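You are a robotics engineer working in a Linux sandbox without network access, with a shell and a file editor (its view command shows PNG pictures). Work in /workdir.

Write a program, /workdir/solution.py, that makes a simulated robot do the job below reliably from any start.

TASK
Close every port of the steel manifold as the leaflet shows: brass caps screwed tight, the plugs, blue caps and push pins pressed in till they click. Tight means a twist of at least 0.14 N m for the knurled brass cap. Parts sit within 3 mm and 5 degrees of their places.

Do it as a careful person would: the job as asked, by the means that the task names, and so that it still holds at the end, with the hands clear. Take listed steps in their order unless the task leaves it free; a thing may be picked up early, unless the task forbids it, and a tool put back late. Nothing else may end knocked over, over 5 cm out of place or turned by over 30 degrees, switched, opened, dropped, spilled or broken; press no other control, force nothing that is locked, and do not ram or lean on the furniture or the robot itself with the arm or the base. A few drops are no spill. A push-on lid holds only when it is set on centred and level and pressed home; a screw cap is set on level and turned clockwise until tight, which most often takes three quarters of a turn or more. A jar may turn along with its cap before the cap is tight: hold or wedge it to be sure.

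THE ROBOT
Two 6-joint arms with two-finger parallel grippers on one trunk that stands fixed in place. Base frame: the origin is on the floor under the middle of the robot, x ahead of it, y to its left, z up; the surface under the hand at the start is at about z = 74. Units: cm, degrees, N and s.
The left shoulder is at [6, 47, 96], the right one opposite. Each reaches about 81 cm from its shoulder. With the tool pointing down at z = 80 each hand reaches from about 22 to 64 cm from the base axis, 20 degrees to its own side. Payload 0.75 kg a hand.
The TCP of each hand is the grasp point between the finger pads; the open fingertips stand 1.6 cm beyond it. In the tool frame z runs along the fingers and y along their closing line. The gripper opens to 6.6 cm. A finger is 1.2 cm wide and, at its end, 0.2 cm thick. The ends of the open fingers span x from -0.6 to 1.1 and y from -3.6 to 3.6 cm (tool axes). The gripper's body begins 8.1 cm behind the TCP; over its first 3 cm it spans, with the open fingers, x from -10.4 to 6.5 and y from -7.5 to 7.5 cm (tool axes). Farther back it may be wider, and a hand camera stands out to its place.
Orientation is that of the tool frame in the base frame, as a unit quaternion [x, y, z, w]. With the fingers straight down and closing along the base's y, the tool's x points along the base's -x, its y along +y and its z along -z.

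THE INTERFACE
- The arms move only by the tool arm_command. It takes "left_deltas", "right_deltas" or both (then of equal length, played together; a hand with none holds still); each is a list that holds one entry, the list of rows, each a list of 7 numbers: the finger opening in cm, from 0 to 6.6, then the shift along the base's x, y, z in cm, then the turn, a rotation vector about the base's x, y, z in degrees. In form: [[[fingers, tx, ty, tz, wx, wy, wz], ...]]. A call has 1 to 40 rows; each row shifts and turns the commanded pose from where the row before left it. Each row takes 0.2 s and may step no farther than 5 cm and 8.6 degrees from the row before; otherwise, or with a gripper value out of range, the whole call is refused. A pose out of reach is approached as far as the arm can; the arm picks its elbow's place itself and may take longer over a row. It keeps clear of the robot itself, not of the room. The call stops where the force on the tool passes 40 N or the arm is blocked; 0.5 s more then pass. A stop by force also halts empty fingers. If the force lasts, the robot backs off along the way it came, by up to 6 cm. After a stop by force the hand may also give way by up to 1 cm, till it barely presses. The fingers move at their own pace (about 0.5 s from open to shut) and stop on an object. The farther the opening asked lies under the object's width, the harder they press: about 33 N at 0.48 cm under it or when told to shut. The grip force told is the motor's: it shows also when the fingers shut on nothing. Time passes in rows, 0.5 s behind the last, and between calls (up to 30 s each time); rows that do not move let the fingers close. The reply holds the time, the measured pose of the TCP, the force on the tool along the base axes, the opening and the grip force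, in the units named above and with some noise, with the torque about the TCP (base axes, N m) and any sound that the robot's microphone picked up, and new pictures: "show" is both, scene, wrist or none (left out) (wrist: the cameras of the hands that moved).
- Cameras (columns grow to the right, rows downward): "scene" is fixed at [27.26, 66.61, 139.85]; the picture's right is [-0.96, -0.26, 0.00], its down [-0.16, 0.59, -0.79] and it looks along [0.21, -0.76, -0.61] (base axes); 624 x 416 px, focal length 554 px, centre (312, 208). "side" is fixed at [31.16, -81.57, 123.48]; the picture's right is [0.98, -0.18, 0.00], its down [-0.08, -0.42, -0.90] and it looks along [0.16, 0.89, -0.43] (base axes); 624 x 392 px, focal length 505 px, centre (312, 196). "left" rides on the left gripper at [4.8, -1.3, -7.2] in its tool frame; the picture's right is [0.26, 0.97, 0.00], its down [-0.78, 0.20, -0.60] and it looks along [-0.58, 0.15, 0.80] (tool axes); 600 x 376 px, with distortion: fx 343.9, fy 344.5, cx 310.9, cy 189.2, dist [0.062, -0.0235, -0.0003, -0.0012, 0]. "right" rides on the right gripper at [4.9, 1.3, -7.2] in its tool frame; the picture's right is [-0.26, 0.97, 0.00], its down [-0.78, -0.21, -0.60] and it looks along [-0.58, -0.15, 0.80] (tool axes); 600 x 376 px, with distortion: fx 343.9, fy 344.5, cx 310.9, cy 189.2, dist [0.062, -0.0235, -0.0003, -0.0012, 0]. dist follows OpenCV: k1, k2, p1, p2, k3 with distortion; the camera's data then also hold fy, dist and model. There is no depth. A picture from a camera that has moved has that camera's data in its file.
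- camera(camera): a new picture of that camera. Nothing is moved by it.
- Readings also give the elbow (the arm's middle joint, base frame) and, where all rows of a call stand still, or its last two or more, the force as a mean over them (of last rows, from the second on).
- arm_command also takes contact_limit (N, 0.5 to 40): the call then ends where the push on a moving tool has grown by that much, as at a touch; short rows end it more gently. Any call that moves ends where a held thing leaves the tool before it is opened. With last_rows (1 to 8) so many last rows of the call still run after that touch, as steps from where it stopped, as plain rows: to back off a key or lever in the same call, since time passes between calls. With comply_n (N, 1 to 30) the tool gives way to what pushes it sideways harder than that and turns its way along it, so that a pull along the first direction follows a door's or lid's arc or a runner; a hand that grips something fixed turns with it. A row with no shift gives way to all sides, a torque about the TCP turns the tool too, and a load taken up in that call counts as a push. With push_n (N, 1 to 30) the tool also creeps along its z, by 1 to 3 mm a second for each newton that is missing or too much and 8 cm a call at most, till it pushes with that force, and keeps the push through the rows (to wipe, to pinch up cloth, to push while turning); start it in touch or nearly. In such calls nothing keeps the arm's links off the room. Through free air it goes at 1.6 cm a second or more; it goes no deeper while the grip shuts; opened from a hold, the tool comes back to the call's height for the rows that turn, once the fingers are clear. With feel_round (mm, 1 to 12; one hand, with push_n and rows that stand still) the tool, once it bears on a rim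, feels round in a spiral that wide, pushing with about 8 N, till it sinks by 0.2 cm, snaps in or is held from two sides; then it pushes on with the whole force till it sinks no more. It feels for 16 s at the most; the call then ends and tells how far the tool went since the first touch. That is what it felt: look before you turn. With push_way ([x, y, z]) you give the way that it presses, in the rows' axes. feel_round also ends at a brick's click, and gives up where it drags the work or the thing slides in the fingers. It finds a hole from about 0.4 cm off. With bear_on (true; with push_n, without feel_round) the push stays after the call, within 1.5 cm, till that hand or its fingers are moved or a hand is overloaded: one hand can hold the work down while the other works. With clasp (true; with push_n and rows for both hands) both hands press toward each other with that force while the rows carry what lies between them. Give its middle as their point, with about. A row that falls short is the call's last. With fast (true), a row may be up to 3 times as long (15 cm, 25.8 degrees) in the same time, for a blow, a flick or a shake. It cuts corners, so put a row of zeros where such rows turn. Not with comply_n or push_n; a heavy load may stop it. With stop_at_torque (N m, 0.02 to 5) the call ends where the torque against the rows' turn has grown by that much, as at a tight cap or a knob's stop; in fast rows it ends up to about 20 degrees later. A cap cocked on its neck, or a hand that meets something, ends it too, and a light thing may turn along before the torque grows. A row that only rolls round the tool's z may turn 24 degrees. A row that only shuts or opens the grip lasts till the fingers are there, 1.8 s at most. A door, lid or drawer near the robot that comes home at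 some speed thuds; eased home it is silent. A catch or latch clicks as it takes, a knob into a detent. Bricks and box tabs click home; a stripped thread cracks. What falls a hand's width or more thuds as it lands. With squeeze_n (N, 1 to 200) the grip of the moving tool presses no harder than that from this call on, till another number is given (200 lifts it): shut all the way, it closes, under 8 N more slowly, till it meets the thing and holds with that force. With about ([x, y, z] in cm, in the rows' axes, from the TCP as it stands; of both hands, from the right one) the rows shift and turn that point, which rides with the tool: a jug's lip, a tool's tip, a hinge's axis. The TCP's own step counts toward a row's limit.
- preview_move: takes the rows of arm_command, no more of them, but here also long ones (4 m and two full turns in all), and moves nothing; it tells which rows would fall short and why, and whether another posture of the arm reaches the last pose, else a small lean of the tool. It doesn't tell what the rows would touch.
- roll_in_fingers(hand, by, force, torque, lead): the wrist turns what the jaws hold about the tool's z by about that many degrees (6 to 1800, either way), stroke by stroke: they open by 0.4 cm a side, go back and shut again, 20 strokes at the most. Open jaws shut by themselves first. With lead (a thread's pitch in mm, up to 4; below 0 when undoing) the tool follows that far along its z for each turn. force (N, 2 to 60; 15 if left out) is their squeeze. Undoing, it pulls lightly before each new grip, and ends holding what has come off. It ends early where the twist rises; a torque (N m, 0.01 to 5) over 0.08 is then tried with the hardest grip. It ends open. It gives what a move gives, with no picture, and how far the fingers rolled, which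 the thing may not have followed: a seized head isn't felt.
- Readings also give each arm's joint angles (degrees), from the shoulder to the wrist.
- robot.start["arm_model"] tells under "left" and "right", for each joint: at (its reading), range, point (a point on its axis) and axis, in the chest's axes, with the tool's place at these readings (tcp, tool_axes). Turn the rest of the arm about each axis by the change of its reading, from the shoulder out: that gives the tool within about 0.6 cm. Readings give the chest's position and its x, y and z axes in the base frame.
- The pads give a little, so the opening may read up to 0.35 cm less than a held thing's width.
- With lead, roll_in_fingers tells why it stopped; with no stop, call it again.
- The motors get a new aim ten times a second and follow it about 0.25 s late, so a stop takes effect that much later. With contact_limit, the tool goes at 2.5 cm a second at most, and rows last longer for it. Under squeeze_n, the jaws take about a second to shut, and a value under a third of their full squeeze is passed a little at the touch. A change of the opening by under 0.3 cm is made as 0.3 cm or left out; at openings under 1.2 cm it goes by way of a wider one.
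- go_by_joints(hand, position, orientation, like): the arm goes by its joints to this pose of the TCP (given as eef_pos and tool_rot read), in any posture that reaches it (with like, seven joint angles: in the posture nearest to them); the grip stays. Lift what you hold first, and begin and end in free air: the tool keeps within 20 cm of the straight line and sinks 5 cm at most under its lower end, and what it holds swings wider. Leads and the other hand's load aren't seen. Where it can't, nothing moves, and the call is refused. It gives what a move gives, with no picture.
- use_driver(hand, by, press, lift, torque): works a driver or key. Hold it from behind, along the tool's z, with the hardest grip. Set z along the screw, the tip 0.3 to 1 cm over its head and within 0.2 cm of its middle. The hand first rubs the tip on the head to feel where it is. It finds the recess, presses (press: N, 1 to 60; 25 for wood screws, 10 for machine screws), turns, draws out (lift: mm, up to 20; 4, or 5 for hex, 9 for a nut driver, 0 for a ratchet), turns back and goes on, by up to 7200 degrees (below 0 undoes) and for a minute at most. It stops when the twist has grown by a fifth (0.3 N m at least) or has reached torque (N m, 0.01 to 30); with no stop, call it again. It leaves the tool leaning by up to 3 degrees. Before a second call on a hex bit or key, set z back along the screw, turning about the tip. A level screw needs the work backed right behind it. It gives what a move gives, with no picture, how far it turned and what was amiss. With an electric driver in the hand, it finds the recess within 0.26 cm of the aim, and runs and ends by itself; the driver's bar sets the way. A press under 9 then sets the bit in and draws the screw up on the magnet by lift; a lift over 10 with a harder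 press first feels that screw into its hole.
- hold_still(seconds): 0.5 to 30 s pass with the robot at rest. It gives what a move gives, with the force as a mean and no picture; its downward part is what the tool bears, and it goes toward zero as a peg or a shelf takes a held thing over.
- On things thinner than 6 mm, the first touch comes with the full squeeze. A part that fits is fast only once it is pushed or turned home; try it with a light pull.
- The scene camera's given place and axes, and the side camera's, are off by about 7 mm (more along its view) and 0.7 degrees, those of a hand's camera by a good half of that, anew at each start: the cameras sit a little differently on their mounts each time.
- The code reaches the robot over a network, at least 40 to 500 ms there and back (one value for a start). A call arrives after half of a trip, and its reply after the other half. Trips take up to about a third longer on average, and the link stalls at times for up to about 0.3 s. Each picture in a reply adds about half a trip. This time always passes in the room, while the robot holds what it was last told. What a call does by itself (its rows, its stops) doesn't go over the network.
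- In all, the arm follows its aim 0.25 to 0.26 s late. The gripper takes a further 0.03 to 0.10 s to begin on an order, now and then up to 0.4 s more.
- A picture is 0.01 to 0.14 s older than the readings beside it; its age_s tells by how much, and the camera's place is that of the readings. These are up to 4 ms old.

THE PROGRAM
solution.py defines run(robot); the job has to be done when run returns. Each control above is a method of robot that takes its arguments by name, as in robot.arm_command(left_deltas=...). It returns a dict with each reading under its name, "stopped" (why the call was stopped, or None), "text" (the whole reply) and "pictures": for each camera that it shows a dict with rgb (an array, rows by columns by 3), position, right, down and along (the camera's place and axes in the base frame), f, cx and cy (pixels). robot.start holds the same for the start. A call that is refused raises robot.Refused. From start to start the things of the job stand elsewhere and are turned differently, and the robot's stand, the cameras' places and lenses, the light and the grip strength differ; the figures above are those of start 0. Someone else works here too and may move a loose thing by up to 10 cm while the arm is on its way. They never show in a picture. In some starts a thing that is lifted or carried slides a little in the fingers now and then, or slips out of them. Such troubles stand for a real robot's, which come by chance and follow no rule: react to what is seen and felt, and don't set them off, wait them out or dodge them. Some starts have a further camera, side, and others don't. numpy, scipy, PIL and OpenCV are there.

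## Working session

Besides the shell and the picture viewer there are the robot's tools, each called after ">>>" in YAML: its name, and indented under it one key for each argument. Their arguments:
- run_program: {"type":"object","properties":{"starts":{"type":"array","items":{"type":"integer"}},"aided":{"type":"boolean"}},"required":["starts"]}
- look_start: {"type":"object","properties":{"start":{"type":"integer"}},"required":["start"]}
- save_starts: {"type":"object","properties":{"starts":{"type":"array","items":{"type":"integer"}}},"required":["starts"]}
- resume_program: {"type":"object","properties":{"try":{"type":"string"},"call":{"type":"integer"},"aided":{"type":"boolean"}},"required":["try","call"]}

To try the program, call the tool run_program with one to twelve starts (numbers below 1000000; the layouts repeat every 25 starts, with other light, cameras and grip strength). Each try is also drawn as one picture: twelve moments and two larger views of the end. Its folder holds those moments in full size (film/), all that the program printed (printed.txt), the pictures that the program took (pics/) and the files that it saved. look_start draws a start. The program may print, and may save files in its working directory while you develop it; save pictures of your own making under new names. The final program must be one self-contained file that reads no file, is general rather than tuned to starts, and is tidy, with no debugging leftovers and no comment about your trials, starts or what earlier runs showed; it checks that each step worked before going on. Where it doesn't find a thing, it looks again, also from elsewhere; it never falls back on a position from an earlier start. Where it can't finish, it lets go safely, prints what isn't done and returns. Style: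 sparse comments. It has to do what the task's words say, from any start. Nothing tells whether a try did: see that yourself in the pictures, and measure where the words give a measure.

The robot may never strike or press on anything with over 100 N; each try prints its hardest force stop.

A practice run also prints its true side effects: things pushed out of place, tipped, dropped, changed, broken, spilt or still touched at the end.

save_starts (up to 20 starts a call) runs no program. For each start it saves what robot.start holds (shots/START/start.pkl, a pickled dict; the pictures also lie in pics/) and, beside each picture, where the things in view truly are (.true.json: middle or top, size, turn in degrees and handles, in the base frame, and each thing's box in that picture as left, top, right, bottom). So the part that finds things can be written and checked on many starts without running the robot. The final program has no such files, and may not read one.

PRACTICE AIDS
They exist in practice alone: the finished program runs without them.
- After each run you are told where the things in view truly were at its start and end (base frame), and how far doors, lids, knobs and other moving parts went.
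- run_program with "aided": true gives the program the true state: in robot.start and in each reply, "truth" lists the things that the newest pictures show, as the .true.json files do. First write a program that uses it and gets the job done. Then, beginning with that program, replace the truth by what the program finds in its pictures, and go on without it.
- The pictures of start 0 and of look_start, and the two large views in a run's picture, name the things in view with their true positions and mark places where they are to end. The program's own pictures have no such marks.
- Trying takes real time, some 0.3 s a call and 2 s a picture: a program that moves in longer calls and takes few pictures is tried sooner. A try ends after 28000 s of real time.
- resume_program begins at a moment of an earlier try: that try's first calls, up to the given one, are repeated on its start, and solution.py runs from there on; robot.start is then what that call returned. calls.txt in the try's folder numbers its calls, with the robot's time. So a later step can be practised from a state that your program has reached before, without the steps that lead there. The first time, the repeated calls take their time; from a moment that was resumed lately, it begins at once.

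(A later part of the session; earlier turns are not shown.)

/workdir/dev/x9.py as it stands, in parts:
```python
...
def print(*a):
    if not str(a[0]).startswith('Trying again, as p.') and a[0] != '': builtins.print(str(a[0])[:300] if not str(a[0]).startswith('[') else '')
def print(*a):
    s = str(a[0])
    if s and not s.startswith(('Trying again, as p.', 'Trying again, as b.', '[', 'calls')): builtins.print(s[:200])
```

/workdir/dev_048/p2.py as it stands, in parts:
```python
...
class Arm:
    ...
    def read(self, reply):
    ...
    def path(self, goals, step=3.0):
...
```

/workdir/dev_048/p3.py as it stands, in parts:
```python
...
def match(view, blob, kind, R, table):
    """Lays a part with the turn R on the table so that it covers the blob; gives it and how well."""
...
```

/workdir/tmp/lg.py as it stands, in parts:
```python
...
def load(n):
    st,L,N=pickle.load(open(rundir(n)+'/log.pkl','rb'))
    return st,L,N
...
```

>>> run_program:
  starts: [1033,310,215,231]
  aided: true

```text
start 1033: the program ran to its end; ended at 2406 s after 1162 calls; force stops 0; side effects: none; picture: runs/055_start1033/film.png
truly, at the start (base frame, cm): valve face cover middle [50.3, 26.2, 74.7], turned -122.0 degrees; large port plug middle [65.7, -12.2, 75.3], turned -80.0 degrees; large port plug middle [64.7, -29.9, 75.3], turned -110.0 degrees; small port plug middle [54.9, -15.5, 75.3], turned -127.0 degrees; small port plug middle [46.6, -19.8, 75.3], turned -55.0 degrees; small port plug middle [57.2, -27.1, 75.3], turned -91.0 degrees; thread cap middle [45.9, -12.0, 74.8], turned -125.0 degrees; thread cap middle [38.4, -19.9, 74.8], turned -55.0 degrees; knurled brass cap middle [36.9, 7.0, 74.9], turned -68.0 degrees; knurled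 brass cap middle [60.7, 30.8, 74.9], turned -124.0 degrees; push pin middle [70.9, 24.7, 76.2], turned -108.0 degrees; push pin middle [69.6, 20.5, 76.2], turned -108.0 degrees; steel manifold middle [55.7, 1.0, 77.3], turned -90.0 degrees
truly, at the end (base frame, cm): valve face cover middle [58.7, 1.0, 79.2], turned -90.0 degrees; large port plug middle [58.7, -8.8, 78.7], turned -70.0 degrees; large port plug middle [58.7, 10.8, 78.7], turned -60.0 degrees; small port plug middle [52.5, 1.0, 78.7], turned -117.0 degrees; small port plug middle [52.5, 4.6, 78.7], turned 39.0 degrees; small port plug middle [52.5, -2.6, 78.7], turned -62.0 degrees; thread cap middle [58.7, 7.0, 80.2], turned -117.0 degrees; thread cap middle [58.7, -5.0, 80.2], turned 53.0 degrees; knurled brass cap middle [52.5, 10.6, 80.2], turned -9.0 degrees; knurled brass cap middle [52.5, -8.6, 80.2], turned -138.0 degrees; push pin middle [58.7, -1.2, 79.6], turned -132.0 degrees; push pin middle [58.7, 3.2, 79.6], turned -126.0 degrees
The brass cap on M1 holds against 0.24 N m.
The brass cap on M2 holds against 0.18 N m.
Every port is closed.

start 310: the program ran to its end; ended at 2747 s after 1357 calls; force stops 0; side effects: none; picture: runs/055_start310/film.png
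truly, at the start (base frame, cm): valve face cover middle [52.9, 11.8, 74.7], turned -54.0 degrees; large port plug middle [68.8, -27.3, 75.3], turned -66.0 degrees; large port plug middle [61.7, -27.8, 75.3], turned -75.0 degrees; small port plug middle [69.2, -16.5, 75.3], turned -123.0 degrees; small port plug middle [64.0, -37.8, 75.3], turned -91.0 degrees; small port plug middle [55.2, -42.3, 75.3], turned -58.0 degrees; thread cap middle [37.7, -24.6, 74.8], turned -61.0 degrees; thread cap middle [47.2, -31.2, 74.8], turned -60.0 degrees; knurled brass cap middle [38.5, -1.5, 74.9], turned -114.0 degrees; knurled brass cap middle [55.3, 21.1, 74.9], turned -112.0 degrees; push pin middle [65.1, 19.2, 76.2], turned -72.0 degrees; push pin middle [66.5, 15.0, 76.2], turned -72.0 degrees; red tape gun middle [46.1, 87.4, 76.9], turned 10.0 degrees
truly, at the end (base frame, cm): valve face cover middle [58.7, -9.0, 79.2], turned -90.0 degrees; large port plug middle [58.7, -18.8, 78.7], turned -44.0 degrees; large port plug middle [58.7, 0.8, 78.7], turned -26.0 degrees; small port plug middle [52.5, -12.6, 78.7], turned -148.0 degrees; small port plug middle [52.5, -9.0, 78.7], turned -57.0 degrees; small port plug middle [52.5, -5.4, 78.7], turned -16.0 degrees; thread cap middle [58.7, -3.0, 80.2], turned 78.0 degrees; thread cap middle [58.7, -15.0, 80.2], turned -29.0 degrees; knurled brass cap middle [52.5, 0.6, 80.2], turned -58.0 degrees; knurled brass cap middle [52.5, -18.6, 80.2], turned -123.0 degrees; push pin middle [58.7, -6.8, 79.6], turned -81.0 degrees; push pin middle [58.7, -11.2, 79.6], turned -82.0 degrees
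The brass cap on M1 holds against 0.33 N m.
The brass cap on M2 holds against 0.26 N m.
Every port is closed.

start 215: the program ran to its end; ended at 2328 s after 1178 calls; force stops 0; side effects: none; picture: runs/055_start215/film.png
truly, at the start (base frame, cm): valve face cover middle [57.3, 18.9, 74.7], turned -64.0 degrees; large port plug middle [67.5, -16.9, 75.3], turned -81.0 degrees; large port plug middle [65.0, -22.3, 75.3], turned -75.0 degrees; small port plug middle [55.9, -17.5, 75.3], turned -68.0 degrees; small port plug middle [43.1, -11.0, 75.3], turned -84.0 degrees; small port plug middle [60.9, -34.2, 75.3], turned -55.0 degrees; thread cap middle [46.6, -19.0, 74.8], turned -102.0 degrees; thread cap middle [48.7, -29.5, 74.8], turned -82.0 degrees; knurled brass cap middle [41.9, 10.7, 74.9], turned -87.0 degrees; knurled brass cap middle [54.2, 28.9, 74.9], turned -88.0 degrees; push pin middle [67.2, 21.2, 76.2], turned -93.0 degrees; push pin middle [66.9, 16.8, 76.2], turned -93.0 degrees; steel manifold middle [55.7, 1.0, 77.3], turned -90.0 degrees; push pin holder middle [67.1, 19.0, 75.3], turned -93.0 degrees
truly, at the end (base frame, cm): valve face cover middle [58.7, 1.0, 79.2], turned -90.0 degrees; large port plug middle [58.7, -8.8, 78.7], turned -49.0 degrees; large port plug middle [58.7, 10.8, 78.8], turned -35.0 degrees; small port plug middle [52.5, 1.0, 78.7], turned -55.0 degrees; small port plug middle [52.5, 4.6, 78.7], turned -59.0 degrees; small port plug middle [52.5, -2.6, 78.7], turned -20.0 degrees; thread cap middle [58.7, -5.0, 80.2], turned -14.0 degrees; thread cap middle [58.7, 7.0, 80.2], turned -38.0 degrees; knurled brass cap middle [52.5, -8.6, 80.2], turned -52.0 degrees; knurled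 brass cap middle [52.5, 10.6, 80.2], turned -61.0 degrees; push pin middle [58.7, -1.2, 79.6], turned -119.0 degrees; push pin middle [58.7, 3.2, 79.6], turned -107.0 degrees
Trying again, as the brass cap is not seen where it was.
The brass cap on M1 holds against 0.25 N m.
The brass cap on M2 holds against 0.17 N m.
Every port is closed.

start 231: the program ran to its end; ended at 2155 s after 1202 calls; force stops 0; side effects: none; picture: runs/055_start231/film.png
truly, at the start (base frame, cm): valve face cover middle [55.3, 21.2, 74.7], turned -72.0 degrees; large port plug middle [65.5, -16.4, 75.3], turned -98.0 degrees; large port plug middle [67.8, -25.0, 75.3], turned -96.0 degrees; small port plug middle [49.6, -16.8, 75.3], turned -96.0 degrees; small port plug middle [57.3, -19.3, 75.3], turned -113.0 degrees; small port plug middle [68.1, -29.9, 75.3], turned -58.0 degrees; thread cap middle [37.0, -7.9, 74.8], turned -92.0 degrees; thread cap middle [36.2, -15.5, 74.8], turned -94.0 degrees; knurled brass cap middle [38.3, 15.3, 74.9], turned -55.0 degrees; knurled brass cap middle [39.9, 26.2, 74.9], turned -55.0 degrees; push pin middle [64.2, 21.3, 76.2], turned -94.0 degrees; push pin middle [64.0, 16.9, 76.2], turned -94.0 degrees; steel manifold middle [55.7, 1.0, 77.3], turned -90.0 degrees; push pin holder middle [64.1, 19.1, 75.3], turned -94.0 degrees
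truly, at the end (base frame, cm): valve face cover middle [58.7, 1.0, 79.2], turned -90.0 degrees; large port plug middle [58.7, -8.8, 78.7], turned -84.0 degrees; large port plug middle [58.7, 10.8, 78.7], turned -58.0 degrees; small port plug middle [52.5, -2.6, 78.7], turned -78.0 degrees; small port plug middle [52.5, 1.0, 78.7], turned -97.0 degrees; small port plug middle [52.5, 4.6, 78.7], turned -26.0 degrees; thread cap middle [58.7, 7.0, 80.3], turned -76.0 degrees; thread cap middle [58.7, -5.0, 80.2], turned 4.0 degrees; knurled brass cap middle [52.5, 10.6, 80.2], turned -4.0 degrees; knurled brass cap middle [52.5, -8.6, 80.2], turned -76.0 degrees; push pin middle [58.7, -1.2, 79.6], turned -100.0 degrees; push pin middle [58.7, 3.2, 79.6], turned -106.0 degrees
The brass cap on M1 holds against 0.26 N m.
Trying again, as the brass cap is not seen where it was.
The brass cap on M2 holds against 0.23 N m.
Every port is closed.
```

```bash
cd /workdir && python3 - <<'EOF'
import glob,re,collections
for f in sorted(glob.glob('runs/055_start*/said.txt')):
    L=open(f).read().splitlines();out=[];cur=[];empty=0;worst=0
    for l in L:
        l=re.sub(r' +',' ',l).replace('[ ','[').replace(' ]',']')
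        m=re.match(r'\[\d+\] RISE (\d+) (\S+) \[(\S+) (\S+) (\S+)\]',l)
        if m: cur.append(f'{m[1]}/{m[2]}/{m[5]}'); last=float(m[2])
        if ' EMPTY ' in l:
            worst=max([worst]+[float(c.split('/')[1]) for c in cur]);cur=[]; assert l.endswith('None'),l
        m=re.match(r'\[\d+\] press (\d+) .*snap',l)
        if m: cur.append('snap'+m[1])
        if ' TROUBLE p' in l or ' TROUBLE b' in l: cur.append('T')
        if ' CLOSED ' in l: out.append(l.split('CLOSED ')[1][:6]+': '+' '.join(cur));cur=[]
    print(f,'worst empty',worst);print(' | '.join(out))
EOF
```

```text
runs/055_start1033/said.txt worst empty 0.28
M1: T 40/0.75/0.4 43/0.83/-0.1 | M2: T 41/0.79/0.13 42/0.81/-0.05 | valve :  | right : T 24/0.77/0.46 snap11 16/0.76/0.05 | left p: T 25/0.78/0.63 snap11 17/0.85/0.05 | X: snap5 T 42/0.84/-0.09 | Y: snap5 T 46/0.92/-0.04 | P: T 30/0.86/0.23 snap11 21/0.81/-0.05 | T: T 34/0.97/0.29 snap26 24/1.0/-0.01 | A: snap8 T 21/0.91/-0. | L: T 24/0.77/0.49 snap11 20/0.87/-0. | B: T 25/0.83/0.39 snap14 20/0.95/-0.02
runs/055_start215/said.txt worst empty 0.32
M1: T 44/0.83/0.14 43/0.83/-0. | M2: T 43/0.81/0.29 43/0.83/-0.04 | valve :  | right : T 29/0.94/0.51 snap11 20/1.0/0.04 | left p: T 29/0.94/0.56 snap20 19/0.95/0.01 | X: snap8 T 46/0.92/-0.02 | Y: snap5 T 46/0.92/-0.05 | P: T 32/0.89/0.33 snap11 24/0.92/0.01 | T: snap8 T 23/0.92/-0.06 | A: T 24/0.8/0.51 snap11 20/0.87/0. | L: snap8 T 20/0.91/-0.01 | B: T 27/0.9/0.47 snap11 20/0.95/-0.
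runs/055_start231/said.txt worst empty 0.29
M1: T 40/0.77/0.09 40/0.78/-0.07 | M2: T 39/0.75/0.4 41/0.79/-0.09 | valve :  | right : T 24/0.77/0.45 snap11 17/0.81/0.06 | left p: T 28/0.9/0.65 snap11 20/0.95/0.06 | X: T 40/0.8/0.09 35/0.7/0.09 | Y: snap8 T 41/0.82/-0.03 | P: T 30/0.83/0.37 snap11 24/0.96/-0.06 | T: T 31/0.89/0.24 snap14 17/0.74/-0.06 | A: T 22/0.71/0.5 snap17 20/0.87/-0.03 | L: T 22/0.71/0.44 snap14 18/0.86/-0.02 | B: T 23/0.74/0.5 snap14 20/0.91/-0.03
runs/055_start310/said.txt worst empty 0.25
M1: T 45/0.85/0.22 42/0.81/-0.06 | M2: T 45/0.87/0.04 41/0.79/-0.03 | valve :  | right : T 31/1.0/0.4 snap11 19/1.0/0.04 | left p: T 28/0.9/0.62 snap14 20/1.0/0. | X: snap8 T 46/0.92/-0.04 | Y: snap8 T 40/0.8/-0.1 | P: T 28/0.8/0.27 snap14 20/0.77/-0.03 | T: snap8 T 21/0.84/-0.04 | A: T 25/0.86/0.32 27/0.9/0.34 snap20 19/0.95/-0. | L: T 23/0.79/0.49 snap11 20/0.95/-0. | B: T 25/0.76/0.42 snap11 18/0.95/-0.01
```

```bash
cd /workdir && n=$(grep -n "EMPTY X" runs/055_start231/said.txt | cut -d: -f1); tail -n +$n runs/055_start231/said.txt | grep -E "entry|lower|press|RISE|TROUBLE|CLOSED" | head -16 | sed -E 's/ +/ /g' | cut -c1-140; python3 - <<'EOF'
import sys; sys.path.insert(0,'/workdir/tmp')
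from lg import *
import glob,collections
s,L,_=load('55_231')
for i,(n,tag,kw,r,_) in enumerate(L):
    h=[l for l in r['text'].splitlines() if l.startswith('heard')]
    if h: print(i+1,tag,h,r['left_wrist_force'] if 'left_deltas' in kw else r['right_wrist_force'])
EOF
```

```text
[765] entry [-0.02 -0. 1.38]
[766] lower 1.05 [ 0.05 -0.09 1.35] 
[767] lower 0.7 [ 0.09 -0.03 0.6 ] 
[768] lower 0.35 [-0. -0.05 0.42] 
[769] lower 0.0 [ 0.01 -0.02 0.09] 
[770] press 2 [ 0. -0.01 0.1 ] None
[771] press 5 [ 0. -0.02 0.08] None
[771] TROUBLE p
[780] RISE 40 0.8 [ 0.08 -0.06 0.09] 1.7 TRUE-me [-0.06 0.04 0.06] z[79.4, 81.1] yaw -76.0 tilt 0
[794] RISE 35 0.7 [ 0.1 -0.06 0.09] 2.19 TRUE-me [-0.07 0.05 0.06] z[79.4, 81.1] yaw -76.0 tilt 0
[794] CLOSED X
[797] RISE 1 0.02 [-0.03 0. -0.38] 0.25 TRUE-me [-0.02 12. 0.53] z[79.4, 81.1] yaw -76.0 tilt 0
[799] RISE 1 0.02 [0.01 0.01 0.92] 0.24 TRUE-me [-0.06 11.99 -0.77] z[79.4, 81.1] yaw -76.0 tilt 0
[825] entry [-0.08 -0.02 1.26]
[826] lower 1.05 [-0.03 -0.04 1.11] 
[827] lower 0.7 [0.07 0.06 0.86] 
671 drive home ['heard: snap'] [-0.6, -0.5, 14.0]
731 drive home ['heard: snap'] [3.1, -1.4, 13.7]
790 drive home ['heard: snap'] [-10.6, 7.8, 1.8]
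832 fit Y ['heard: snap'] [-2.1, -1.4, 13.1]
936 drive home ['heard: snap'] [1.1, -1.9, 15.6]
1003 drive home ['heard: snap'] [1.8, 1.5, 15.9]
1069 drive home ['heard: snap'] [-3.5, -4.1, 19.0]
1133 drive home ['heard: snap'] [5.5, 5.3, 18.0]
1197 drive home ['heard: snap'] [4.4, 5.9, 18.6]
```

```bash
cd /workdir && dev/final && cp solution.py tmp/final3.py && grep -n -E "say\(|TAG|truth|open\(" solution.py
```

```text
undefined set()
1954 lines; long: []
```

>>> run_program:
  starts: [1036,1037,1038,1039,1040,1041,1042,1043,1044,1045,1046,1047]

```text
start 1036: the program ran to its end; ended at 1587 s after 898 calls; force stops 0; side effects: none; picture: runs/056_start1036/film.png
truly, at the start (base frame, cm): valve face cover middle [50.6, 20.2, 74.7], turned -114.0 degrees; large port plug middle [66.3, -5.8, 75.3], turned -98.0 degrees; large port plug middle [73.7, -23.7, 75.3], turned -76.0 degrees; small port plug middle [45.9, -8.3, 75.3], turned -83.0 degrees; small port plug middle [59.8, -21.5, 75.3], turned -72.0 degrees; small port plug middle [49.8, -20.4, 75.3], turned -112.0 degrees; thread cap middle [35.9, -13.4, 74.8], turned -126.0 degrees; thread cap middle [62.0, -29.8, 74.8], turned -107.0 degrees; knurled brass cap middle [46.2, 11.4, 74.9], turned -93.0 degrees; knurled brass cap middle [48.2, 28.4, 74.9], turned -88.0 degrees; push pin middle [65.2, 28.1, 76.2], turned -106.0 degrees; push pin middle [64.0, 23.9, 76.2], turned -106.0 degrees; steel manifold middle [55.7, 1.0, 77.3], turned -90.0 degrees; push pin holder middle [64.6, 26.0, 75.3], turned -106.0 degrees
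truly, at the end (base frame, cm): valve face cover middle [58.7, 1.0, 79.2], turned -90.0 degrees; large port plug middle [58.7, -8.8, 78.7], turned -19.0 degrees; large port plug middle [58.7, 10.8, 78.7], turned 40.0 degrees; small port plug middle [52.5, 4.6, 78.7], turned -59.0 degrees; small port plug middle [52.5, 1.0, 78.7], turned -54.0 degrees; small port plug middle [52.5, -2.6, 78.7], turned -95.0 degrees; thread cap middle [58.7, 7.0, 80.2], turned -110.0 degrees; thread cap middle [58.7, -5.0, 80.2], turned -81.0 degrees; knurled brass cap middle [52.5, -8.6, 80.2], turned -113.0 degrees; knurled brass cap middle [52.5, 10.6, 80.2], turned -66.0 degrees; push pin middle [58.7, -1.2, 79.6], turned -96.0 degrees; push pin middle [58.7, 3.2, 79.6], turned -120.0 degrees; push pin holder middle [64.7, 26.0, 75.3], turned -105.0 degrees
The brass cap on M1 holds against 0.22 N m.
The brass cap on M2 holds against 0.24 N m.
Every port is closed.

start 1037: the program ran to its end; ended at 1602 s after 903 calls; force stops 0; side effects: none; picture: runs/056_start1037/film.png
truly, at the start (base frame, cm): valve face cover middle [56.9, 18.9, 74.7], turned -105.0 degrees; large port plug middle [64.2, -15.8, 75.3], turned -90.0 degrees; large port plug middle [60.9, -23.8, 75.3], turned -93.0 degrees; small port plug middle [51.5, -22.0, 75.3], turned -64.0 degrees; small port plug middle [46.4, -21.7, 75.3], turned -85.0 degrees; small port plug middle [65.9, -28.2, 75.3], turned -121.0 degrees; thread cap middle [43.4, -12.7, 74.8], turned -108.0 degrees; thread cap middle [48.6, -28.5, 74.8], turned -122.0 degrees; knurled brass cap middle [49.7, 18.6, 74.9], turned -66.0 degrees; knurled brass cap middle [43.5, 18.9, 74.9], turned -111.0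 degrees; push pin middle [66.1, 23.7, 76.2], turned -54.0 degrees; push pin middle [68.7, 20.2, 76.2], turned -54.0 degrees; steel manifold middle [55.7, 1.0, 77.3], turned -90.0 degrees; push pin holder middle [67.4, 22.0, 75.3], turned -54.0 degrees
truly, at the end (base frame, cm): valve face cover middle [58.6, 1.0, 79.2], turned -90.0 degrees; large port plug middle [58.7, -8.8, 78.7], turned -85.0 degrees; large port plug middle [58.7, 10.8, 78.7], turned -49.0 degrees; small port plug middle [52.5, 1.0, 78.7], turned -25.0 degrees; small port plug middle [52.5, -2.6, 78.7], turned -77.0 degrees; small port plug middle [52.5, 4.6, 78.7], turned -94.0 degrees; thread cap middle [58.7, 7.0, 80.2], turned -92.0 degrees; thread cap middle [58.7, -5.0, 80.2], turned 168.0 degrees; knurled brass cap middle [52.5, -8.6, 80.2], turned -60.0 degrees; knurled brass cap middle [52.5, 10.6, 80.2], turned -67.0 degrees; push pin middle [58.7, 3.2, 79.5], turned -78.0 degrees; push pin middle [58.7, -1.2, 79.6], turned -71.0 degrees
The brass cap on M1 holds against 0.15 N m.
The brass cap on M2 holds against 0.19 N m.
Every port is closed.

start 1038: the program ran to its end; ended at 1627 s after 857 calls; force stops 0; side effects: none; picture: runs/056_start1038/film.png
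truly, at the start (base frame, cm): valve face cover middle [57.8, 25.7, 74.7], turned -78.0 degrees; large port plug middle [66.0, -17.3, 75.3], turned -94.0 degrees; large port plug middle [62.4, -28.1, 75.3], turned -92.0 degrees; small port plug middle [57.4, -17.6, 75.3], turned -101.0 degrees; small port plug middle [60.1, -23.1, 75.3], turned -54.0 degrees; small port plug middle [53.6, -29.9, 75.3], turned -53.0 degrees; thread cap middle [42.6, -14.1, 74.8], turned -85.0 degrees; thread cap middle [48.2, -23.4, 74.8], turned -123.0 degrees; knurled brass cap middle [42.6, 18.6, 74.9], turned -91.0 degrees; knurled brass cap middle [48.3, 20.0, 74.9], turned -121.0 degrees; push pin middle [68.0, 26.7, 76.2], turned -109.0 degrees; push pin middle [66.6, 22.5, 76.2], turned -109.0 degrees; steel manifold middle [55.7, 1.0, 77.3], turned -90.0 degrees; push pin holder middle [67.3, 24.6, 75.3], turned -109.0 degrees
truly, at the end (base frame, cm): valve face cover middle [58.7, 1.0, 79.2], turned -89.0 degrees; large port plug middle [58.7, -8.8, 78.7], turned -81.0 degrees; large port plug middle [58.7, 10.8, 78.7], turned -42.0 degrees; small port plug middle [52.5, 1.0, 78.7], turned -33.0 degrees; small port plug middle [52.5, -2.6, 78.7], turned -29.0 degrees; thread cap middle [58.7, 7.0, 80.2], turned -69.0 degrees; thread cap middle [58.7, -5.0, 80.2], turned -23.0 degrees; knurled brass cap middle [52.5, 10.6, 80.2], turned -62.0 degrees; knurled brass cap middle [52.5, -8.6, 80.2], turned -121.0 degrees; push pin middle [58.7, -1.2, 79.6], turned -124.0 degrees; push pin middle [58.7, 3.2, 79.6], turned -130.0 degrees
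The brass cap on M1 holds against 0.21 N m.
The brass cap on M2 holds against 0.23 N m.
Every port is closed.

start 1039: the program ran to its end; ended at 1501 s after 847 calls; force stops 0; side effects: none; picture: runs/056_start1039/film.png
truly, at the start (base frame, cm): valve face cover middle [52.5, 25.2, 74.7], turned -103.0 degrees; large port plug middle [62.5, -20.1, 75.3], turned -101.0 degrees; large port plug middle [64.1, -30.3, 75.3], turned -99.0 degrees; small port plug middle [52.8, -21.4, 75.3], turned -94.0 degrees; small port plug middle [60.9, -14.4, 75.3], turned -72.0 degrees; small port plug middle [54.8, -27.6, 75.3], turned -83.0 degrees; thread cap middle [41.0, -6.4, 74.8], turned -55.0 degrees; thread cap middle [41.0, -22.4, 74.8], turned -63.0 degrees; knurled brass cap middle [46.1, 13.6, 74.9], turned -58.0 degrees; knurled brass cap middle [55.2, 32.3, 74.9], turned -106.0 degrees; push pin middle [66.9, 28.4, 76.2], turned -84.0 degrees; push pin middle [67.3, 24.0, 76.2], turned -84.0 degrees; steel manifold middle [55.7, 1.0, 77.3], turned -90.0 degrees; push pin holder middle [67.1, 26.2, 75.3], turned -84.0 degrees
truly, at the end (base frame, cm): valve face cover middle [58.7, 1.0, 79.2], turned -90.0 degrees; large port plug middle [58.7, -8.8, 78.7], turned -86.0 degrees; large port plug middle [58.7, 10.8, 78.7], turned -55.0 degrees; small port plug middle [52.5, 1.0, 78.7], turned -127.0 degrees; small port plug middle [52.5, 4.6, 78.7], turned -56.0 degrees; small port plug middle [52.5, -2.6, 78.7], turned -55.0 degrees; thread cap middle [58.7, 7.0, 80.2], turned -45.0 degrees; thread cap middle [58.7, -5.0, 80.2], turned 46.0 degrees; knurled brass cap middle [52.5, 10.6, 80.2], turned -11.0 degrees;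 knurled brass cap middle [52.5, -8.6, 80.2], turned -71.0 degrees; push pin middle [58.7, 3.2, 79.6], turned -99.0 degrees; push pin middle [58.7, -1.2, 79.6], turned -121.0 degrees
The brass cap on M1 holds against 0.23 N m.
The brass cap on M2 holds against 0.28 N m.
Every port is closed.

start 1040: the program ran to its end; ended at 1637 s after 913 calls; force stops 0; side effects: none; picture: runs/056_start1040/film.png
truly, at the start (base frame, cm): valve face cover middle [57.3, 18.9, 74.7], turned -64.0 degrees; large port plug middle [67.5, -16.9, 75.3], turned -81.0 degrees; large port plug middle [65.0, -22.3, 75.3], turned -75.0 degrees; small port plug middle [55.9, -17.5, 75.3], turned -68.0 degrees; small port plug middle [43.1, -11.0, 75.3], turned -84.0 degrees; small port plug middle [60.9, -34.2, 75.3], turned -55.0 degrees; thread cap middle [46.6, -18.9, 74.8], turned -102.0 degrees; thread cap middle [48.7, -29.5, 74.8], turned -82.0 degrees; knurled brass cap middle [41.9, 10.7, 74.9], turned -87.0 degrees; knurled brass cap middle [54.2, 28.9, 74.9], turned -88.0 degrees; push pin middle [67.2, 21.2, 76.2], turned -93.0 degrees; push pin middle [66.9, 16.8, 76.2], turned -93.0 degrees; steel manifold middle [55.7, 1.0, 77.3], turned -90.0 degrees; push pin holder middle [67.1, 19.0, 75.3], turned -93.0 degrees
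truly, at the end (base frame, cm): valve face cover middle [58.7, 1.0, 79.2], turned -90.0 degrees; large port plug middle [58.7, -8.8, 78.7], turned -50.0 degrees; large port plug middle [58.7, 10.8, 78.7], turned -37.0 degrees; small port plug middle [52.5, 1.0, 78.7], turned -54.0 degrees; small port plug middle [52.5, 4.6, 78.7], turned -56.0 degrees; small port plug middle [52.5, -2.6, 78.7], turned -20.0 degrees; thread cap middle [58.7, -5.0, 80.2], turned -14.0 degrees; thread cap middle [58.7, 7.0, 80.2], turned -37.0 degrees; knurled brass cap middle [52.5, 10.6, 80.2], turned -34.0 degrees; knurled brass cap middle [52.5, -8.6, 80.2], turned -97.0 degrees; push pin middle [58.7, -1.2, 79.6], turned -117.0 degrees; push pin middle [58.7, 3.2, 79.6], turned -110.0 degrees
The brass cap on M1 holds against 0.18 N m.
Trying again, as the brass cap is not seen where it was.
The brass cap on M2 holds against 0.21 N m.
Every port is closed.

start 1041: the program ran to its end; ended at 1644 s after 924 calls; force stops 0; side effects: none; picture: runs/056_start1041/film.png
truly, at the start (base frame, cm): valve face cover middle [54.1, 25.3, 74.7], turned -59.0 degrees; large port plug middle [68.2, -18.4, 75.3], turned -110.0 degrees; large port plug middle [62.9, -16.0, 75.3], turned -81.0 degrees; small port plug middle [46.5, -20.2, 75.3], turned -107.0 degrees; small port plug middle [59.4, -23.6, 75.3], turned -116.0 degrees; small port plug middle [61.5, -31.8, 75.3], turned -91.0 degrees; thread cap middle [51.5, -14.0, 74.8], turned -88.0 degrees; thread cap middle [39.7, -24.2, 74.8], turned -105.0 degrees; knurled brass cap middle [45.7, 8.0, 74.9], turned -75.0 degrees; knurled brass cap middle [43.7, 23.7, 74.9], turned -71.0 degrees; push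 pin middle [63.3, 27.0, 76.2], turned -70.0 degrees; push pin middle [64.8, 22.9, 76.2], turned -70.0 degrees; steel manifold middle [55.7, 1.0, 77.3], turned -90.0 degrees; push pin holder middle [64.1, 25.0, 75.3], turned -70.0 degrees
truly, at the end (base frame, cm): valve face cover middle [58.7, 1.0, 79.2], turned -89.0 degrees; large port plug middle [58.7, -8.8, 78.7], turned -65.0 degrees; large port plug middle [58.7, 10.8, 78.7], turned -43.0 degrees; small port plug middle [52.5, 4.6, 78.7], turned -8.0 degrees; small port plug middle [52.5, 1.0, 78.7], turned -99.0 degrees; small port plug middle [52.5, -2.6, 78.7], turned -56.0 degrees; thread cap middle [58.7, -5.0, 80.2], turned -126.0 degrees; thread cap middle [58.7, 7.0, 80.2], turned -74.0 degrees; knurled brass cap middle [52.5, 10.6, 80.2], turned -54.0 degrees; knurled brass cap middle [52.5, -8.6, 80.2], turned -70.0 degrees; push pin middle [58.7, -1.2, 79.6], turned -44.0 degrees; push pin middle [58.7, 3.2, 79.6], turned -98.0 degrees; push pin holder middle [64.2, 25.0, 75.3], turned -69.0 degrees
The brass cap on M1 holds against 0.30 N m.
The brass cap on M2 holds against 0.23 N m.
Trying again, as the red plug is not seen where it was.
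Every port is closed.

start 1042: the program ran to its end; ended at 1501 s after 835 calls; force stops 0; side effects: none; picture: runs/056_start1042/film.png
truly, at the start (base frame, cm): valve face cover middle [56.4, 26.6, 74.7], turned -100.0 degrees; large port plug middle [63.4, -18.5, 75.3], turned -87.0 degrees; large port plug middle [64.4, -24.2, 75.3], turned -93.0 degrees; small port plug middle [48.9, -13.9, 75.3], turned -72.0 degrees; small port plug middle [57.0, -18.1, 75.3], turned -109.0 degrees; small port plug middle [60.7, -33.2, 75.3], turned -99.0 degrees; thread cap middle [37.9, -15.8, 74.8], turned -116.0 degrees; thread cap middle [48.8, -23.0, 74.8], turned -57.0 degrees; knurled brass cap middle [37.6, 17.1, 74.9], turned -89.0 degrees; knurled brass cap middle [48.1, 19.6, 74.9], turned -111.0 degrees; push pin middle [64.5, 22.3, 76.2], turned -93.0 degrees; push pin middle [64.3, 17.9, 76.2], turned -93.0 degrees; steel manifold middle [55.7, 1.0, 77.3], turned -90.0 degrees; push pin holder middle [64.4, 20.1, 75.3], turned -93.0 degrees; leaflet middle [80.5, -6.3, 87.3], turned -88.0 degrees
truly, at the end (base frame, cm): valve face cover middle [58.7, 1.0, 79.2], turned -90.0 degrees; large port plug middle [58.7, -8.8, 78.7], turned -73.0 degrees; large port plug middle [58.7, 10.8, 78.7], turned -45.0 degrees; small port plug middle [52.5, -2.6, 78.7], turned -60.0 degrees; small port plug middle [52.5, 4.6, 78.7], turned -127.0 degrees; small port plug middle [52.5, 1.0, 78.7], turned -69.0 degrees; thread cap middle [58.7, 7.0, 80.2], turned -95.0 degrees; thread cap middle [58.7, -5.0, 80.2], turned -125.0 degrees; knurled brass cap middle [52.5, -8.6, 80.2], turned -74.0 degrees; knurled brass cap middle [52.5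, 10.6, 80.2], turned -71.0 degrees; push pin middle [58.7, -1.2, 79.6], turned -77.0 degrees
The brass cap on M1 holds against 0.24 N m.
The brass cap on M2 holds against 0.34 N m.
Every port is closed.

start 1043: the program ran to its end; ended at 1898 s after 1024 calls; force stops 0; side effects: none; picture: runs/056_start1043/film.png
truly, at the start (base frame, cm): valve face cover middle [54.9, 22.6, 74.7], turned -115.0 degrees; large port plug middle [68.8, -10.3, 75.3], turned -96.0 degrees; large port plug middle [67.8, -23.9, 75.3], turned -64.0 degrees; small port plug middle [52.8, -17.6, 75.3], turned -71.0 degrees; small port plug middle [67.9, -15.9, 75.3], turned -103.0 degrees; small port plug middle [57.8, -17.6, 75.3], turned -118.0 degrees; thread cap middle [42.9, -18.7, 74.8], turned -80.0 degrees; thread cap middle [38.3, -25.1, 74.8], turned -114.0 degrees; knurled brass cap middle [38.5, 14.3, 74.9], turned -86.0 degrees; knurled brass cap middle [44.8, 16.8, 74.9], turned -62.0 degrees; push pin middle [69.1, 27.5, 76.2], turned -109.0 degrees; push pin middle [67.7, 23.3, 76.2], turned -109.0 degrees; steel manifold middle [55.7, 1.0, 77.3], turned -90.0 degrees
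truly, at the end (base frame, cm): valve face cover middle [58.7, 1.0, 79.2], turned -90.0 degrees; large port plug middle [58.7, -8.8, 78.7], turned -72.0 degrees; large port plug middle [58.7, 10.8, 78.7], turned -16.0 degrees; small port plug middle [52.5, 1.0, 78.7], turned -58.0 degrees; small port plug middle [52.5, -2.6, 78.7], turned -98.0 degrees; small port plug middle [52.5, 4.6, 78.7], turned -124.0 degrees; thread cap middle [58.7, 7.0, 80.2], turned -54.0 degrees; thread cap middle [58.7, -5.0, 80.2], turned 11.0 degrees; knurled brass cap middle [52.5, -8.6, 80.2], turned -82.0 degrees; knurled brass cap middle [52.5, 10.6, 80.2], turned -17.0 degrees; push pin middle [58.7, -1.2, 79.6], turned -125.0 degrees; push pin middle [58.7, 3.2, 79.6], turned -124.0 degrees
The brass cap on M1 holds against 0.15 N m.
Trying again, as the brass cap is not seen where it was.
The brass cap on M2 holds against 0.21 N m.
Trying again, as the yellow plug sticks short of home.
Every port is closed.

start 1044: the program ran to its end; ended at 1529 s after 842 calls; force stops 0; side effects: none; picture: runs/056_start1044/film.png
truly, at the start (base frame, cm): valve face cover middle [54.9, 18.8, 74.7], turned -113.0 degrees; large port plug middle [70.5, -19.6, 75.3], turned -54.0 degrees; large port plug middle [62.6, -19.7, 75.3], turned -54.0 degrees; small port plug middle [51.1, -18.9, 75.3], turned -58.0 degrees; small port plug middle [55.9, -25.2, 75.3], turned -61.0 degrees; small port plug middle [56.7, -32.6, 75.3], turned -87.0 degrees; thread cap middle [39.9, -17.5, 74.8], turned -82.0 degrees; thread cap middle [45.4, -22.6, 74.8], turned -58.0 degrees; knurled brass cap middle [37.3, 13.3, 74.9], turned -83.0 degrees; knurled brass cap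 middle [48.2, 28.9, 74.9], turned -70.0 degrees; push pin middle [66.6, 21.3, 76.2], turned -91.0 degrees; push pin middle [66.5, 16.9, 76.2], turned -91.0 degrees; steel manifold middle [55.7, 1.0, 77.3], turned -90.0 degrees
truly, at the end (base frame, cm): valve face cover middle [58.7, 1.0, 79.2], turned -90.0 degrees; large port plug middle [58.7, -8.8, 78.7], turned -16.0 degrees; large port plug middle [58.7, 10.8, 78.7], turned -12.0 degrees; small port plug middle [52.5, -2.6, 78.7], turned -38.0 degrees; small port plug middle [52.5, 1.0, 78.7], turned -37.0 degrees; small port plug middle [52.5, 4.6, 78.7], turned -124.0 degrees; thread cap middle [58.7, 7.0, 80.2], turned -42.0 degrees; thread cap middle [58.7, -5.0, 80.2], turned 43.0 degrees; knurled brass cap middle [52.5, -8.6, 80.2], turned -46.0 degrees; knurled brass cap middle [52.5, 10.6, 80.2], turned -40.0 degrees; push pin middle [58.7, -1.2, 79.6], turned -109.0 degrees; push pin middle [58.7, 3.2, 79.6], turned -100.0 degrees
The brass cap on M1 holds against 0.31 N m.
Trying again, as the brass cap is not seen where it was.
The brass cap on M2 holds against 0.28 N m.
Every port is closed.

start 1045: the program ran to its end; ended at 1404 s after 836 calls; force stops 0; side effects: none; picture: runs/056_start1045/film.png
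truly, at the start (base frame, cm): valve face cover middle [56.2, 21.6, 74.7], turned -120.0 degrees; large port plug middle [63.7, -16.1, 75.3], turned -61.0 degrees; large port plug middle [64.4, -22.6, 75.3], turned -81.0 degrees; small port plug middle [56.0, -15.1, 75.3], turned -88.0 degrees; small port plug middle [52.8, -24.5, 75.3], turned -77.0 degrees; small port plug middle [49.4, -29.7, 75.3], turned -97.0 degrees; thread cap middle [46.7, -8.2, 74.8], turned -90.0 degrees; thread cap middle [51.5, -17.7, 74.8], turned -116.0 degrees; knurled brass cap middle [46.0, 12.9, 74.9], turned -53.0 degrees; knurled brass cap middle [45.6, 20.0, 74.9], turned -62.0 degrees; push pin middle [67.5, 26.7, 76.2], turned -105.0 degrees; push pin middle [66.3, 22.4, 76.2], turned -105.0 degrees; steel manifold middle [55.7, 1.0, 77.3], turned -90.0 degrees
truly, at the end (base frame, cm): valve face cover middle [58.7, 1.0, 79.2], turned -90.0 degrees; large port plug middle [58.7, -8.8, 78.7], turned -48.0 degrees; large port plug middle [58.7, 10.8, 78.7], turned -39.0 degrees; small port plug middle [52.5, 1.0, 78.7], turned -79.0 degrees; small port plug middle [52.5, -2.6, 78.7], turned -54.0 degrees; small port plug middle [52.5, 4.6, 78.7], turned 23.0 degrees; thread cap middle [58.7, 7.0, 80.2], turned -104.0 degrees; thread cap middle [58.7, -5.0, 80.2], turned -161.0 degrees; knurled brass cap middle [52.5, -8.6, 80.2], turned -48.0 degrees; knurled brass cap middle [52.5, 10.6, 80.2], turned -21.0 degrees; push pin middle [58.7, 3.2, 79.6], turned -127.0 degrees; push pin middle [58.7, -1.2, 79.6], turned -140.0 degrees
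The brass cap on M1 holds against 0.25 N m.
The brass cap on M2 holds against 0.21 N m.
Every port is closed.

start 1046: the program ran to its end; ended at 1514 s after 892 calls; force stops 0; side effects: none; picture: runs/056_start1046/film.png
truly, at the start (base frame, cm): valve face cover middle [54.7, 21.9, 74.7], turned -87.0 degrees; large port plug middle [62.9, -19.2, 75.3], turned -88.0 degrees; large port plug middle [71.6, -27.2, 75.3], turned -116.0 degrees; small port plug middle [44.9, -11.6, 75.3], turned -63.0 degrees; small port plug middle [46.1, -18.9, 75.3], turned -120.0 degrees; small port plug middle [51.2, -26.4, 75.3], turned -53.0 degrees; thread cap middle [52.0, -16.4, 74.8], turned -110.0 degrees; thread cap middle [35.6, -14.8, 74.8], turned -51.0 degrees; knurled brass cap middle [48.1, 18.3, 74.9], turned -71.0 degrees; knurled brass cap middle [41.2, 17.5, 74.9], turned -102.0 degrees; push pin middle [64.8, 29.5, 76.2], turned -95.0 degrees; push pin middle [64.5, 25.1, 76.2], turned -95.0 degrees; steel manifold middle [55.7, 1.0, 77.3], turned -90.0 degrees; push pin holder middle [64.6, 27.3, 75.3], turned -95.0 degrees
truly, at the end (base frame, cm): valve face cover middle [58.7, 1.0, 79.2], turned -90.0 degrees; large port plug middle [58.7, 10.8, 78.7], turned -67.0 degrees; large port plug middle [58.7, -8.8, 78.7], turned -71.0 degrees; small port plug middle [52.5, -2.6, 78.7], turned -59.0 degrees; small port plug middle [52.5, 4.6, 78.7], turned 172.0 degrees; small port plug middle [52.5, 1.0, 78.7], turned 41.0 degrees; thread cap middle [58.7, -5.0, 80.2], turned -161.0 degrees; thread cap middle [58.7, 7.0, 80.2], turned -38.0 degrees; knurled brass cap middle [52.5, -8.6, 80.2], turned -67.0 degrees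; knurled brass cap middle [52.5, 10.6, 80.2], turned -55.0 degrees; push pin middle [58.7, 3.2, 79.6], turned -117.0 degrees; push pin middle [58.7, -1.2, 79.6], turned -154.0 degrees; push pin holder middle [64.7, 27.1, 75.3], turned -94.0 degrees
The brass cap on M1 holds against 0.20 N m.
Trying again, as the brass cap is not seen where it was.
The brass cap on M2 holds against 0.22 N m.
Every port is closed.

start 1047: the program ran to its end; ended at 1536 s after 859 calls; force stops 0; side effects: none; picture: runs/056_start1047/film.png
truly, at the start (base frame, cm): valve face cover middle [51.8, 19.7, 74.7], turned -105.0 degrees; large port plug middle [63.2, -14.8, 75.3], turned -70.0 degrees; large port plug middle [72.2, -21.8, 75.3], turned -110.0 degrees; small port plug middle [51.6, -14.6, 75.3], turned -101.0 degrees; small port plug middle [57.7, -15.7, 75.3], turned -80.0 degrees; small port plug middle [53.3, -29.9, 75.3], turned -73.0 degrees; thread cap middle [40.0, -16.1, 74.8], turned -107.0 degrees; thread cap middle [49.0, -24.1, 74.8], turned -117.0 degrees; knurled brass cap middle [42.0, 14.0, 74.9], turned -81.0 degrees; knurled brass cap middle [55.8, 31.3, 74.9], turned -112.0 degrees; push pin middle [63.9, 30.0, 76.2], turned -82.0 degrees; push pin middle [64.5, 25.6, 76.2], turned -82.0 degrees; steel manifold middle [55.7, 1.0, 77.3], turned -90.0 degrees; push pin holder middle [64.2, 27.8, 75.3], turned -82.0 degrees
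truly, at the end (base frame, cm): valve face cover middle [58.7, 1.0, 79.2], turned -89.0 degrees; large port plug middle [58.7, 10.8, 78.7], turned -41.0 degrees; large port plug middle [58.7, -8.8, 78.7], turned -68.0 degrees; small port plug middle [52.5, 1.0, 78.7], turned -101.0 degrees; small port plug middle [52.5, 4.6, 78.7], turned -93.0 degrees; small port plug middle [52.5, -2.6, 78.7], turned -53.0 degrees; thread cap middle [58.7, 7.0, 80.2], turned -83.0 degrees; thread cap middle [58.7, -5.0, 80.2], turned -13.0 degrees; knurled brass cap middle [52.5, 10.6, 80.2], turned -31.0 degrees; knurled brass cap middle [52.5, -8.6, 80.2], turned -127.0 degrees; push pin middle [58.7, -1.2, 79.5], turned -55.0 degrees; push pin middle [58.7, 3.2, 79.6], turned -96.0 degrees; push pin holder middle [64.3, 27.7, 75.3], turned -82.0 degrees
The brass cap on M1 holds against 0.17 N m.
The brass cap on M2 holds against 0.18 N m.
Every port is closed.
```

```bash
cd /workdir && python3 - <<'EOF'
import cv2,numpy as np,glob
ims=[]
for s in (1038,1042,1043):
    f=sorted(glob.glob(f'runs/056_start{s}/pics/*_[lr]*.png'),key=lambda f:int(f.split('/')[-1].split('_')[0]))[-1]
    a=cv2.imread(f'runs/056_start{s}/film.png')[600:1000,20:620]
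    b=np.ascontiguousarray(cv2.imread(f)[::-1,::-1])
    ims.append(np.vstack([cv2.resize(a[60:340,90:510],(450,300)),cv2.resize(b,(450,282))]))
cv2.imwrite('tmp/a.png',np.hstack(ims))
EOF
cat dev/x7.py; grep -l "x7\|breakaway\|undo" runs/0*/solution.py | head -3
```

```text
LAST = 30
_screw = Job.screw
def screw(self, arm, port, R):
    if not _screw(self, arm, port, R): return False
    seat, grasp, swing = self.bench.seat(port).t, arm.grasp, port.swing
    def yaw():
        T = arm.reply.get('truth') or []
        T = T.get('things', []) if isinstance(T, dict) else T
        return min((t for t in T if 'brass' in t['name']), key=lambda t: norm(vec(*t['centre']) - seat))['yaw']
    def series(n, a): return ' '.join(str(int(100 * arm.twist(a))) for _ in range(n))
    SHOWN.append(f"{port.name} F{arm.reply[arm.hand + '_gripper_force']} held+ {series(5, 3)} y{yaw()}")
    arm.grip(3.7)
    SHOWN.append(f"  free+ {series(4, 3)} free- {series(5, -6)}")
    arm.twist(-6); arm.twist(3); arm.shut()
    SHOWN.append(f"  held+ {series(8, 3)} y{yaw()}")
    arm.grip(3.7); arm.twist(-6); arm.shut(); o = []
    for k in range(8): o.append(f'{int(100 * arm.twist(-3))}({yaw():.0f})')
    SHOWN.append('  undo ' + ' '.join(o))
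    if port.name == 'M2': raise RuntimeError('end')
    return True
Job.screw = screw
_say = say if 'say' in globals() else None
runs/020_start106/solution.py
runs/021_start106/solution.py
runs/022_start106/solution.py
```

View /workdir/tmp/a.png

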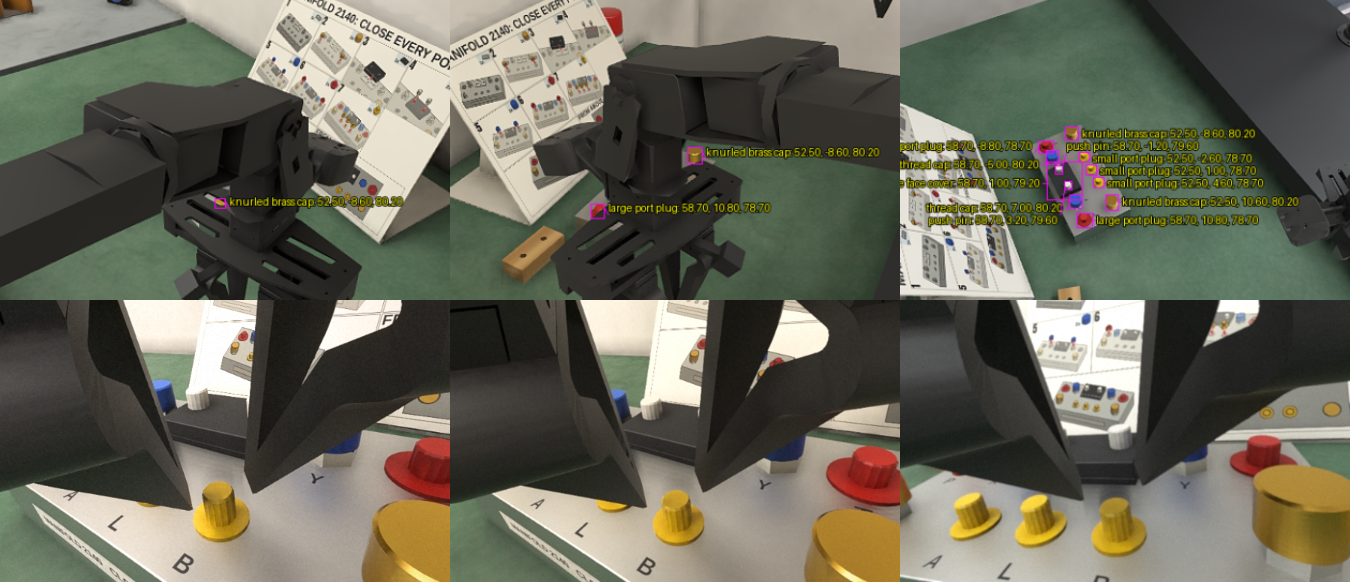

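```bash
cd /workdir && grep -h -A3 "held+" runs/0*/printed.txt | cut -c1-120 | head -32; cat > tmp/peek.py <<'EOF'
def run(robot):
    robot.arm_command(left_deltas=[[[6.6, 1.2, -2.0, 0, 0, 0, 0]] * 14], show="none")
    r = robot.camera(camera="left")
EOF
python3 - <<'EOF'
import glob,cv2,numpy as np
ims=[]
for s,back in ((1038,(23,22,12,11)),(1042,(0,))):
    fs=sorted(glob.glob(f'/workdir/runs/056_start{s}/pics/*_[lr]*.png'),key=lambda f:int(f.split('/')[-1].split('_')[0]))
    print(s,[f.split('/')[-1] for f in fs[-26:]] if s==1038 else '')
EOF
```

```text
M1 F27.9 held+ 28 29 25 29 30 y-28.0
  free+ 6 10 8 9 free- -13 -12 -12 -9 -9
  held+ 28 29 32 32 27 25 32 33 y-28.0
  undo -32(-27) -33(-27) -34(-27) -28(-27) -32(-27) -35(-27) -32(-27) -34(-27)
[283] found 0.89 [32. -3. 74.] 0
M2 F28.1 held+ 24 28 28 37 32 y-81.0
  free+ 9 6 4 6 free- -6 -11 -8 -2 -5
  held+ 31 29 29 33 38 34 28 21 y-81.0
  undo -15(-81) -17(-81) -22(-81) -25(-81) -24(-81) -23(-81) -20(-81) -20(-81)
calls 462 cpu 21
--
M1 F32.9 held+ 47 43 40 42 41 y-85.0
  free+ 13 12 8 10 free- -12 -11 -9 -16 -7
  held+ 25 45 48 48 34 40 55 44 y-85.0
  undo -6(-85) -10(-84) -24(-84) -34(-84) -9(-85) -20(-84) -20(-85) 9(-85)
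M2 F32.8 held+ 34 51 53 55 39 y-104.0
  free+ 10 2 7 7 free- -10 -15 -11 -3 -8
  held+ 22 27 32 43 45 42 41 45 y-104.0
  undo -11(-104) -12(-104) -17(-104) -15(-104) -27(-103) -33(-101) -48(-100) -53(-98)
calls 448 cpu 20
1038 ['802_right.png', '804_right.png', '806_right.png', '823_right.png', '827_right.png', '830_right.png', '832_right.png', '834_right.png', '836_right.png', '840_right.png', '844_right.png', '846_right.png', '848_right.png', '850_right.png', '870_right.png', '874_right.png', '877_right.png', '879_right.png', '881_right.png', '883_right.png', '887_right.png', '891_right.png', '893_right.png', '895_right.png', '897_right.png', '919_right.png']
1042 
```

```bash
cd /workdir && python3 - <<'EOF'
import glob,cv2,numpy as np
for s in (1037,1043):
    T=[float(l.split()[1]) for l in open(f'runs/056_start{s}/calls.txt')]
    d=np.diff(T)
    print(s,' '.join(f'{i+2}:{d[i]:.1f}' for i in range(180,250)))
ims=[np.ascontiguousarray(cv2.imread(f'runs/056_start1038/pics/{n}_right.png')[::-1,::-1]) for n in (823,870)]
fs=sorted(glob.glob('runs/056_start1042/pics/*_[lr]*.png'),key=lambda f:int(f.split('/')[-1].split('_')[0]))
ims.append(np.ascontiguousarray(cv2.imread(fs[-23])[::-1,::-1]))
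cv2.imwrite('tmp/a.png',cv2.resize(np.hstack(ims),None,fx=.72,fy=.72,interpolation=cv2.INTER_AREA))
EOF
```

```text
1037 182:1.4 183:1.5 184:8.6 185:1.7 186:1.4 187:1.6 188:4.5 189:1.4 190:1.2 191:1.4 192:1.5 193:7.8 194:1.7 195:1.2 196:1.6 197:4.5 198:1.5 199:1.2 200:1.4 201:1.4 202:7.9 203:1.6 204:1.5 205:1.6 206:4.4 207:1.5 208:1.2 209:1.4 210:1.5 211:7.4 212:1.7 213:1.4 214:1.6 215:4.5 216:1.4 217:1.2 218:1.5 219:1.4 220:7.4 221:1.7 222:1.4 223:1.6 224:4.5 225:1.4 226:1.3 227:1.4 228:1.4 229:8.3 230:1.6 231:1.4 232:1.6 233:4.5 234:1.4 235:1.2 236:1.5 237:1.4 238:7.9 239:1.6 240:1.2 241:1.3 242:1.3 243:1.2 244:1.4 245:1.9 246:0.8 247:7.9 248:3.9 249:0.8 250:3.7 251:1.4
1043 182:1.6 183:7.1 184:1.6 185:1.5 186:1.8 187:4.5 188:1.5 189:1.3 190:1.5 191:1.5 192:7.5 193:1.7 194:1.5 195:1.7 196:4.6 197:1.5 198:1.4 199:1.5 200:1.5 201:5.9 202:1.7 203:1.3 204:1.7 205:4.5 206:1.5 207:1.3 208:1.5 209:1.5 210:7.1 211:1.7 212:1.5 213:1.7 214:4.5 215:1.5 216:1.5 217:1.5 218:1.5 219:4.7 220:1.9 221:1.5 222:1.7 223:4.5 224:1.5 225:1.3 226:1.5 227:1.6 228:7.5 229:1.7 230:1.3 231:1.2 232:1.3 233:1.3 234:1.5 235:1.9 236:0.9 237:8.3 238:4.1 239:0.9 240:3.5 241:1.5 242:0.9 243:1.7 244:0.9 245:1.4 246:0.9 247:1.4 248:0.9 249:1.6 250:1.5 251:2.1
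```

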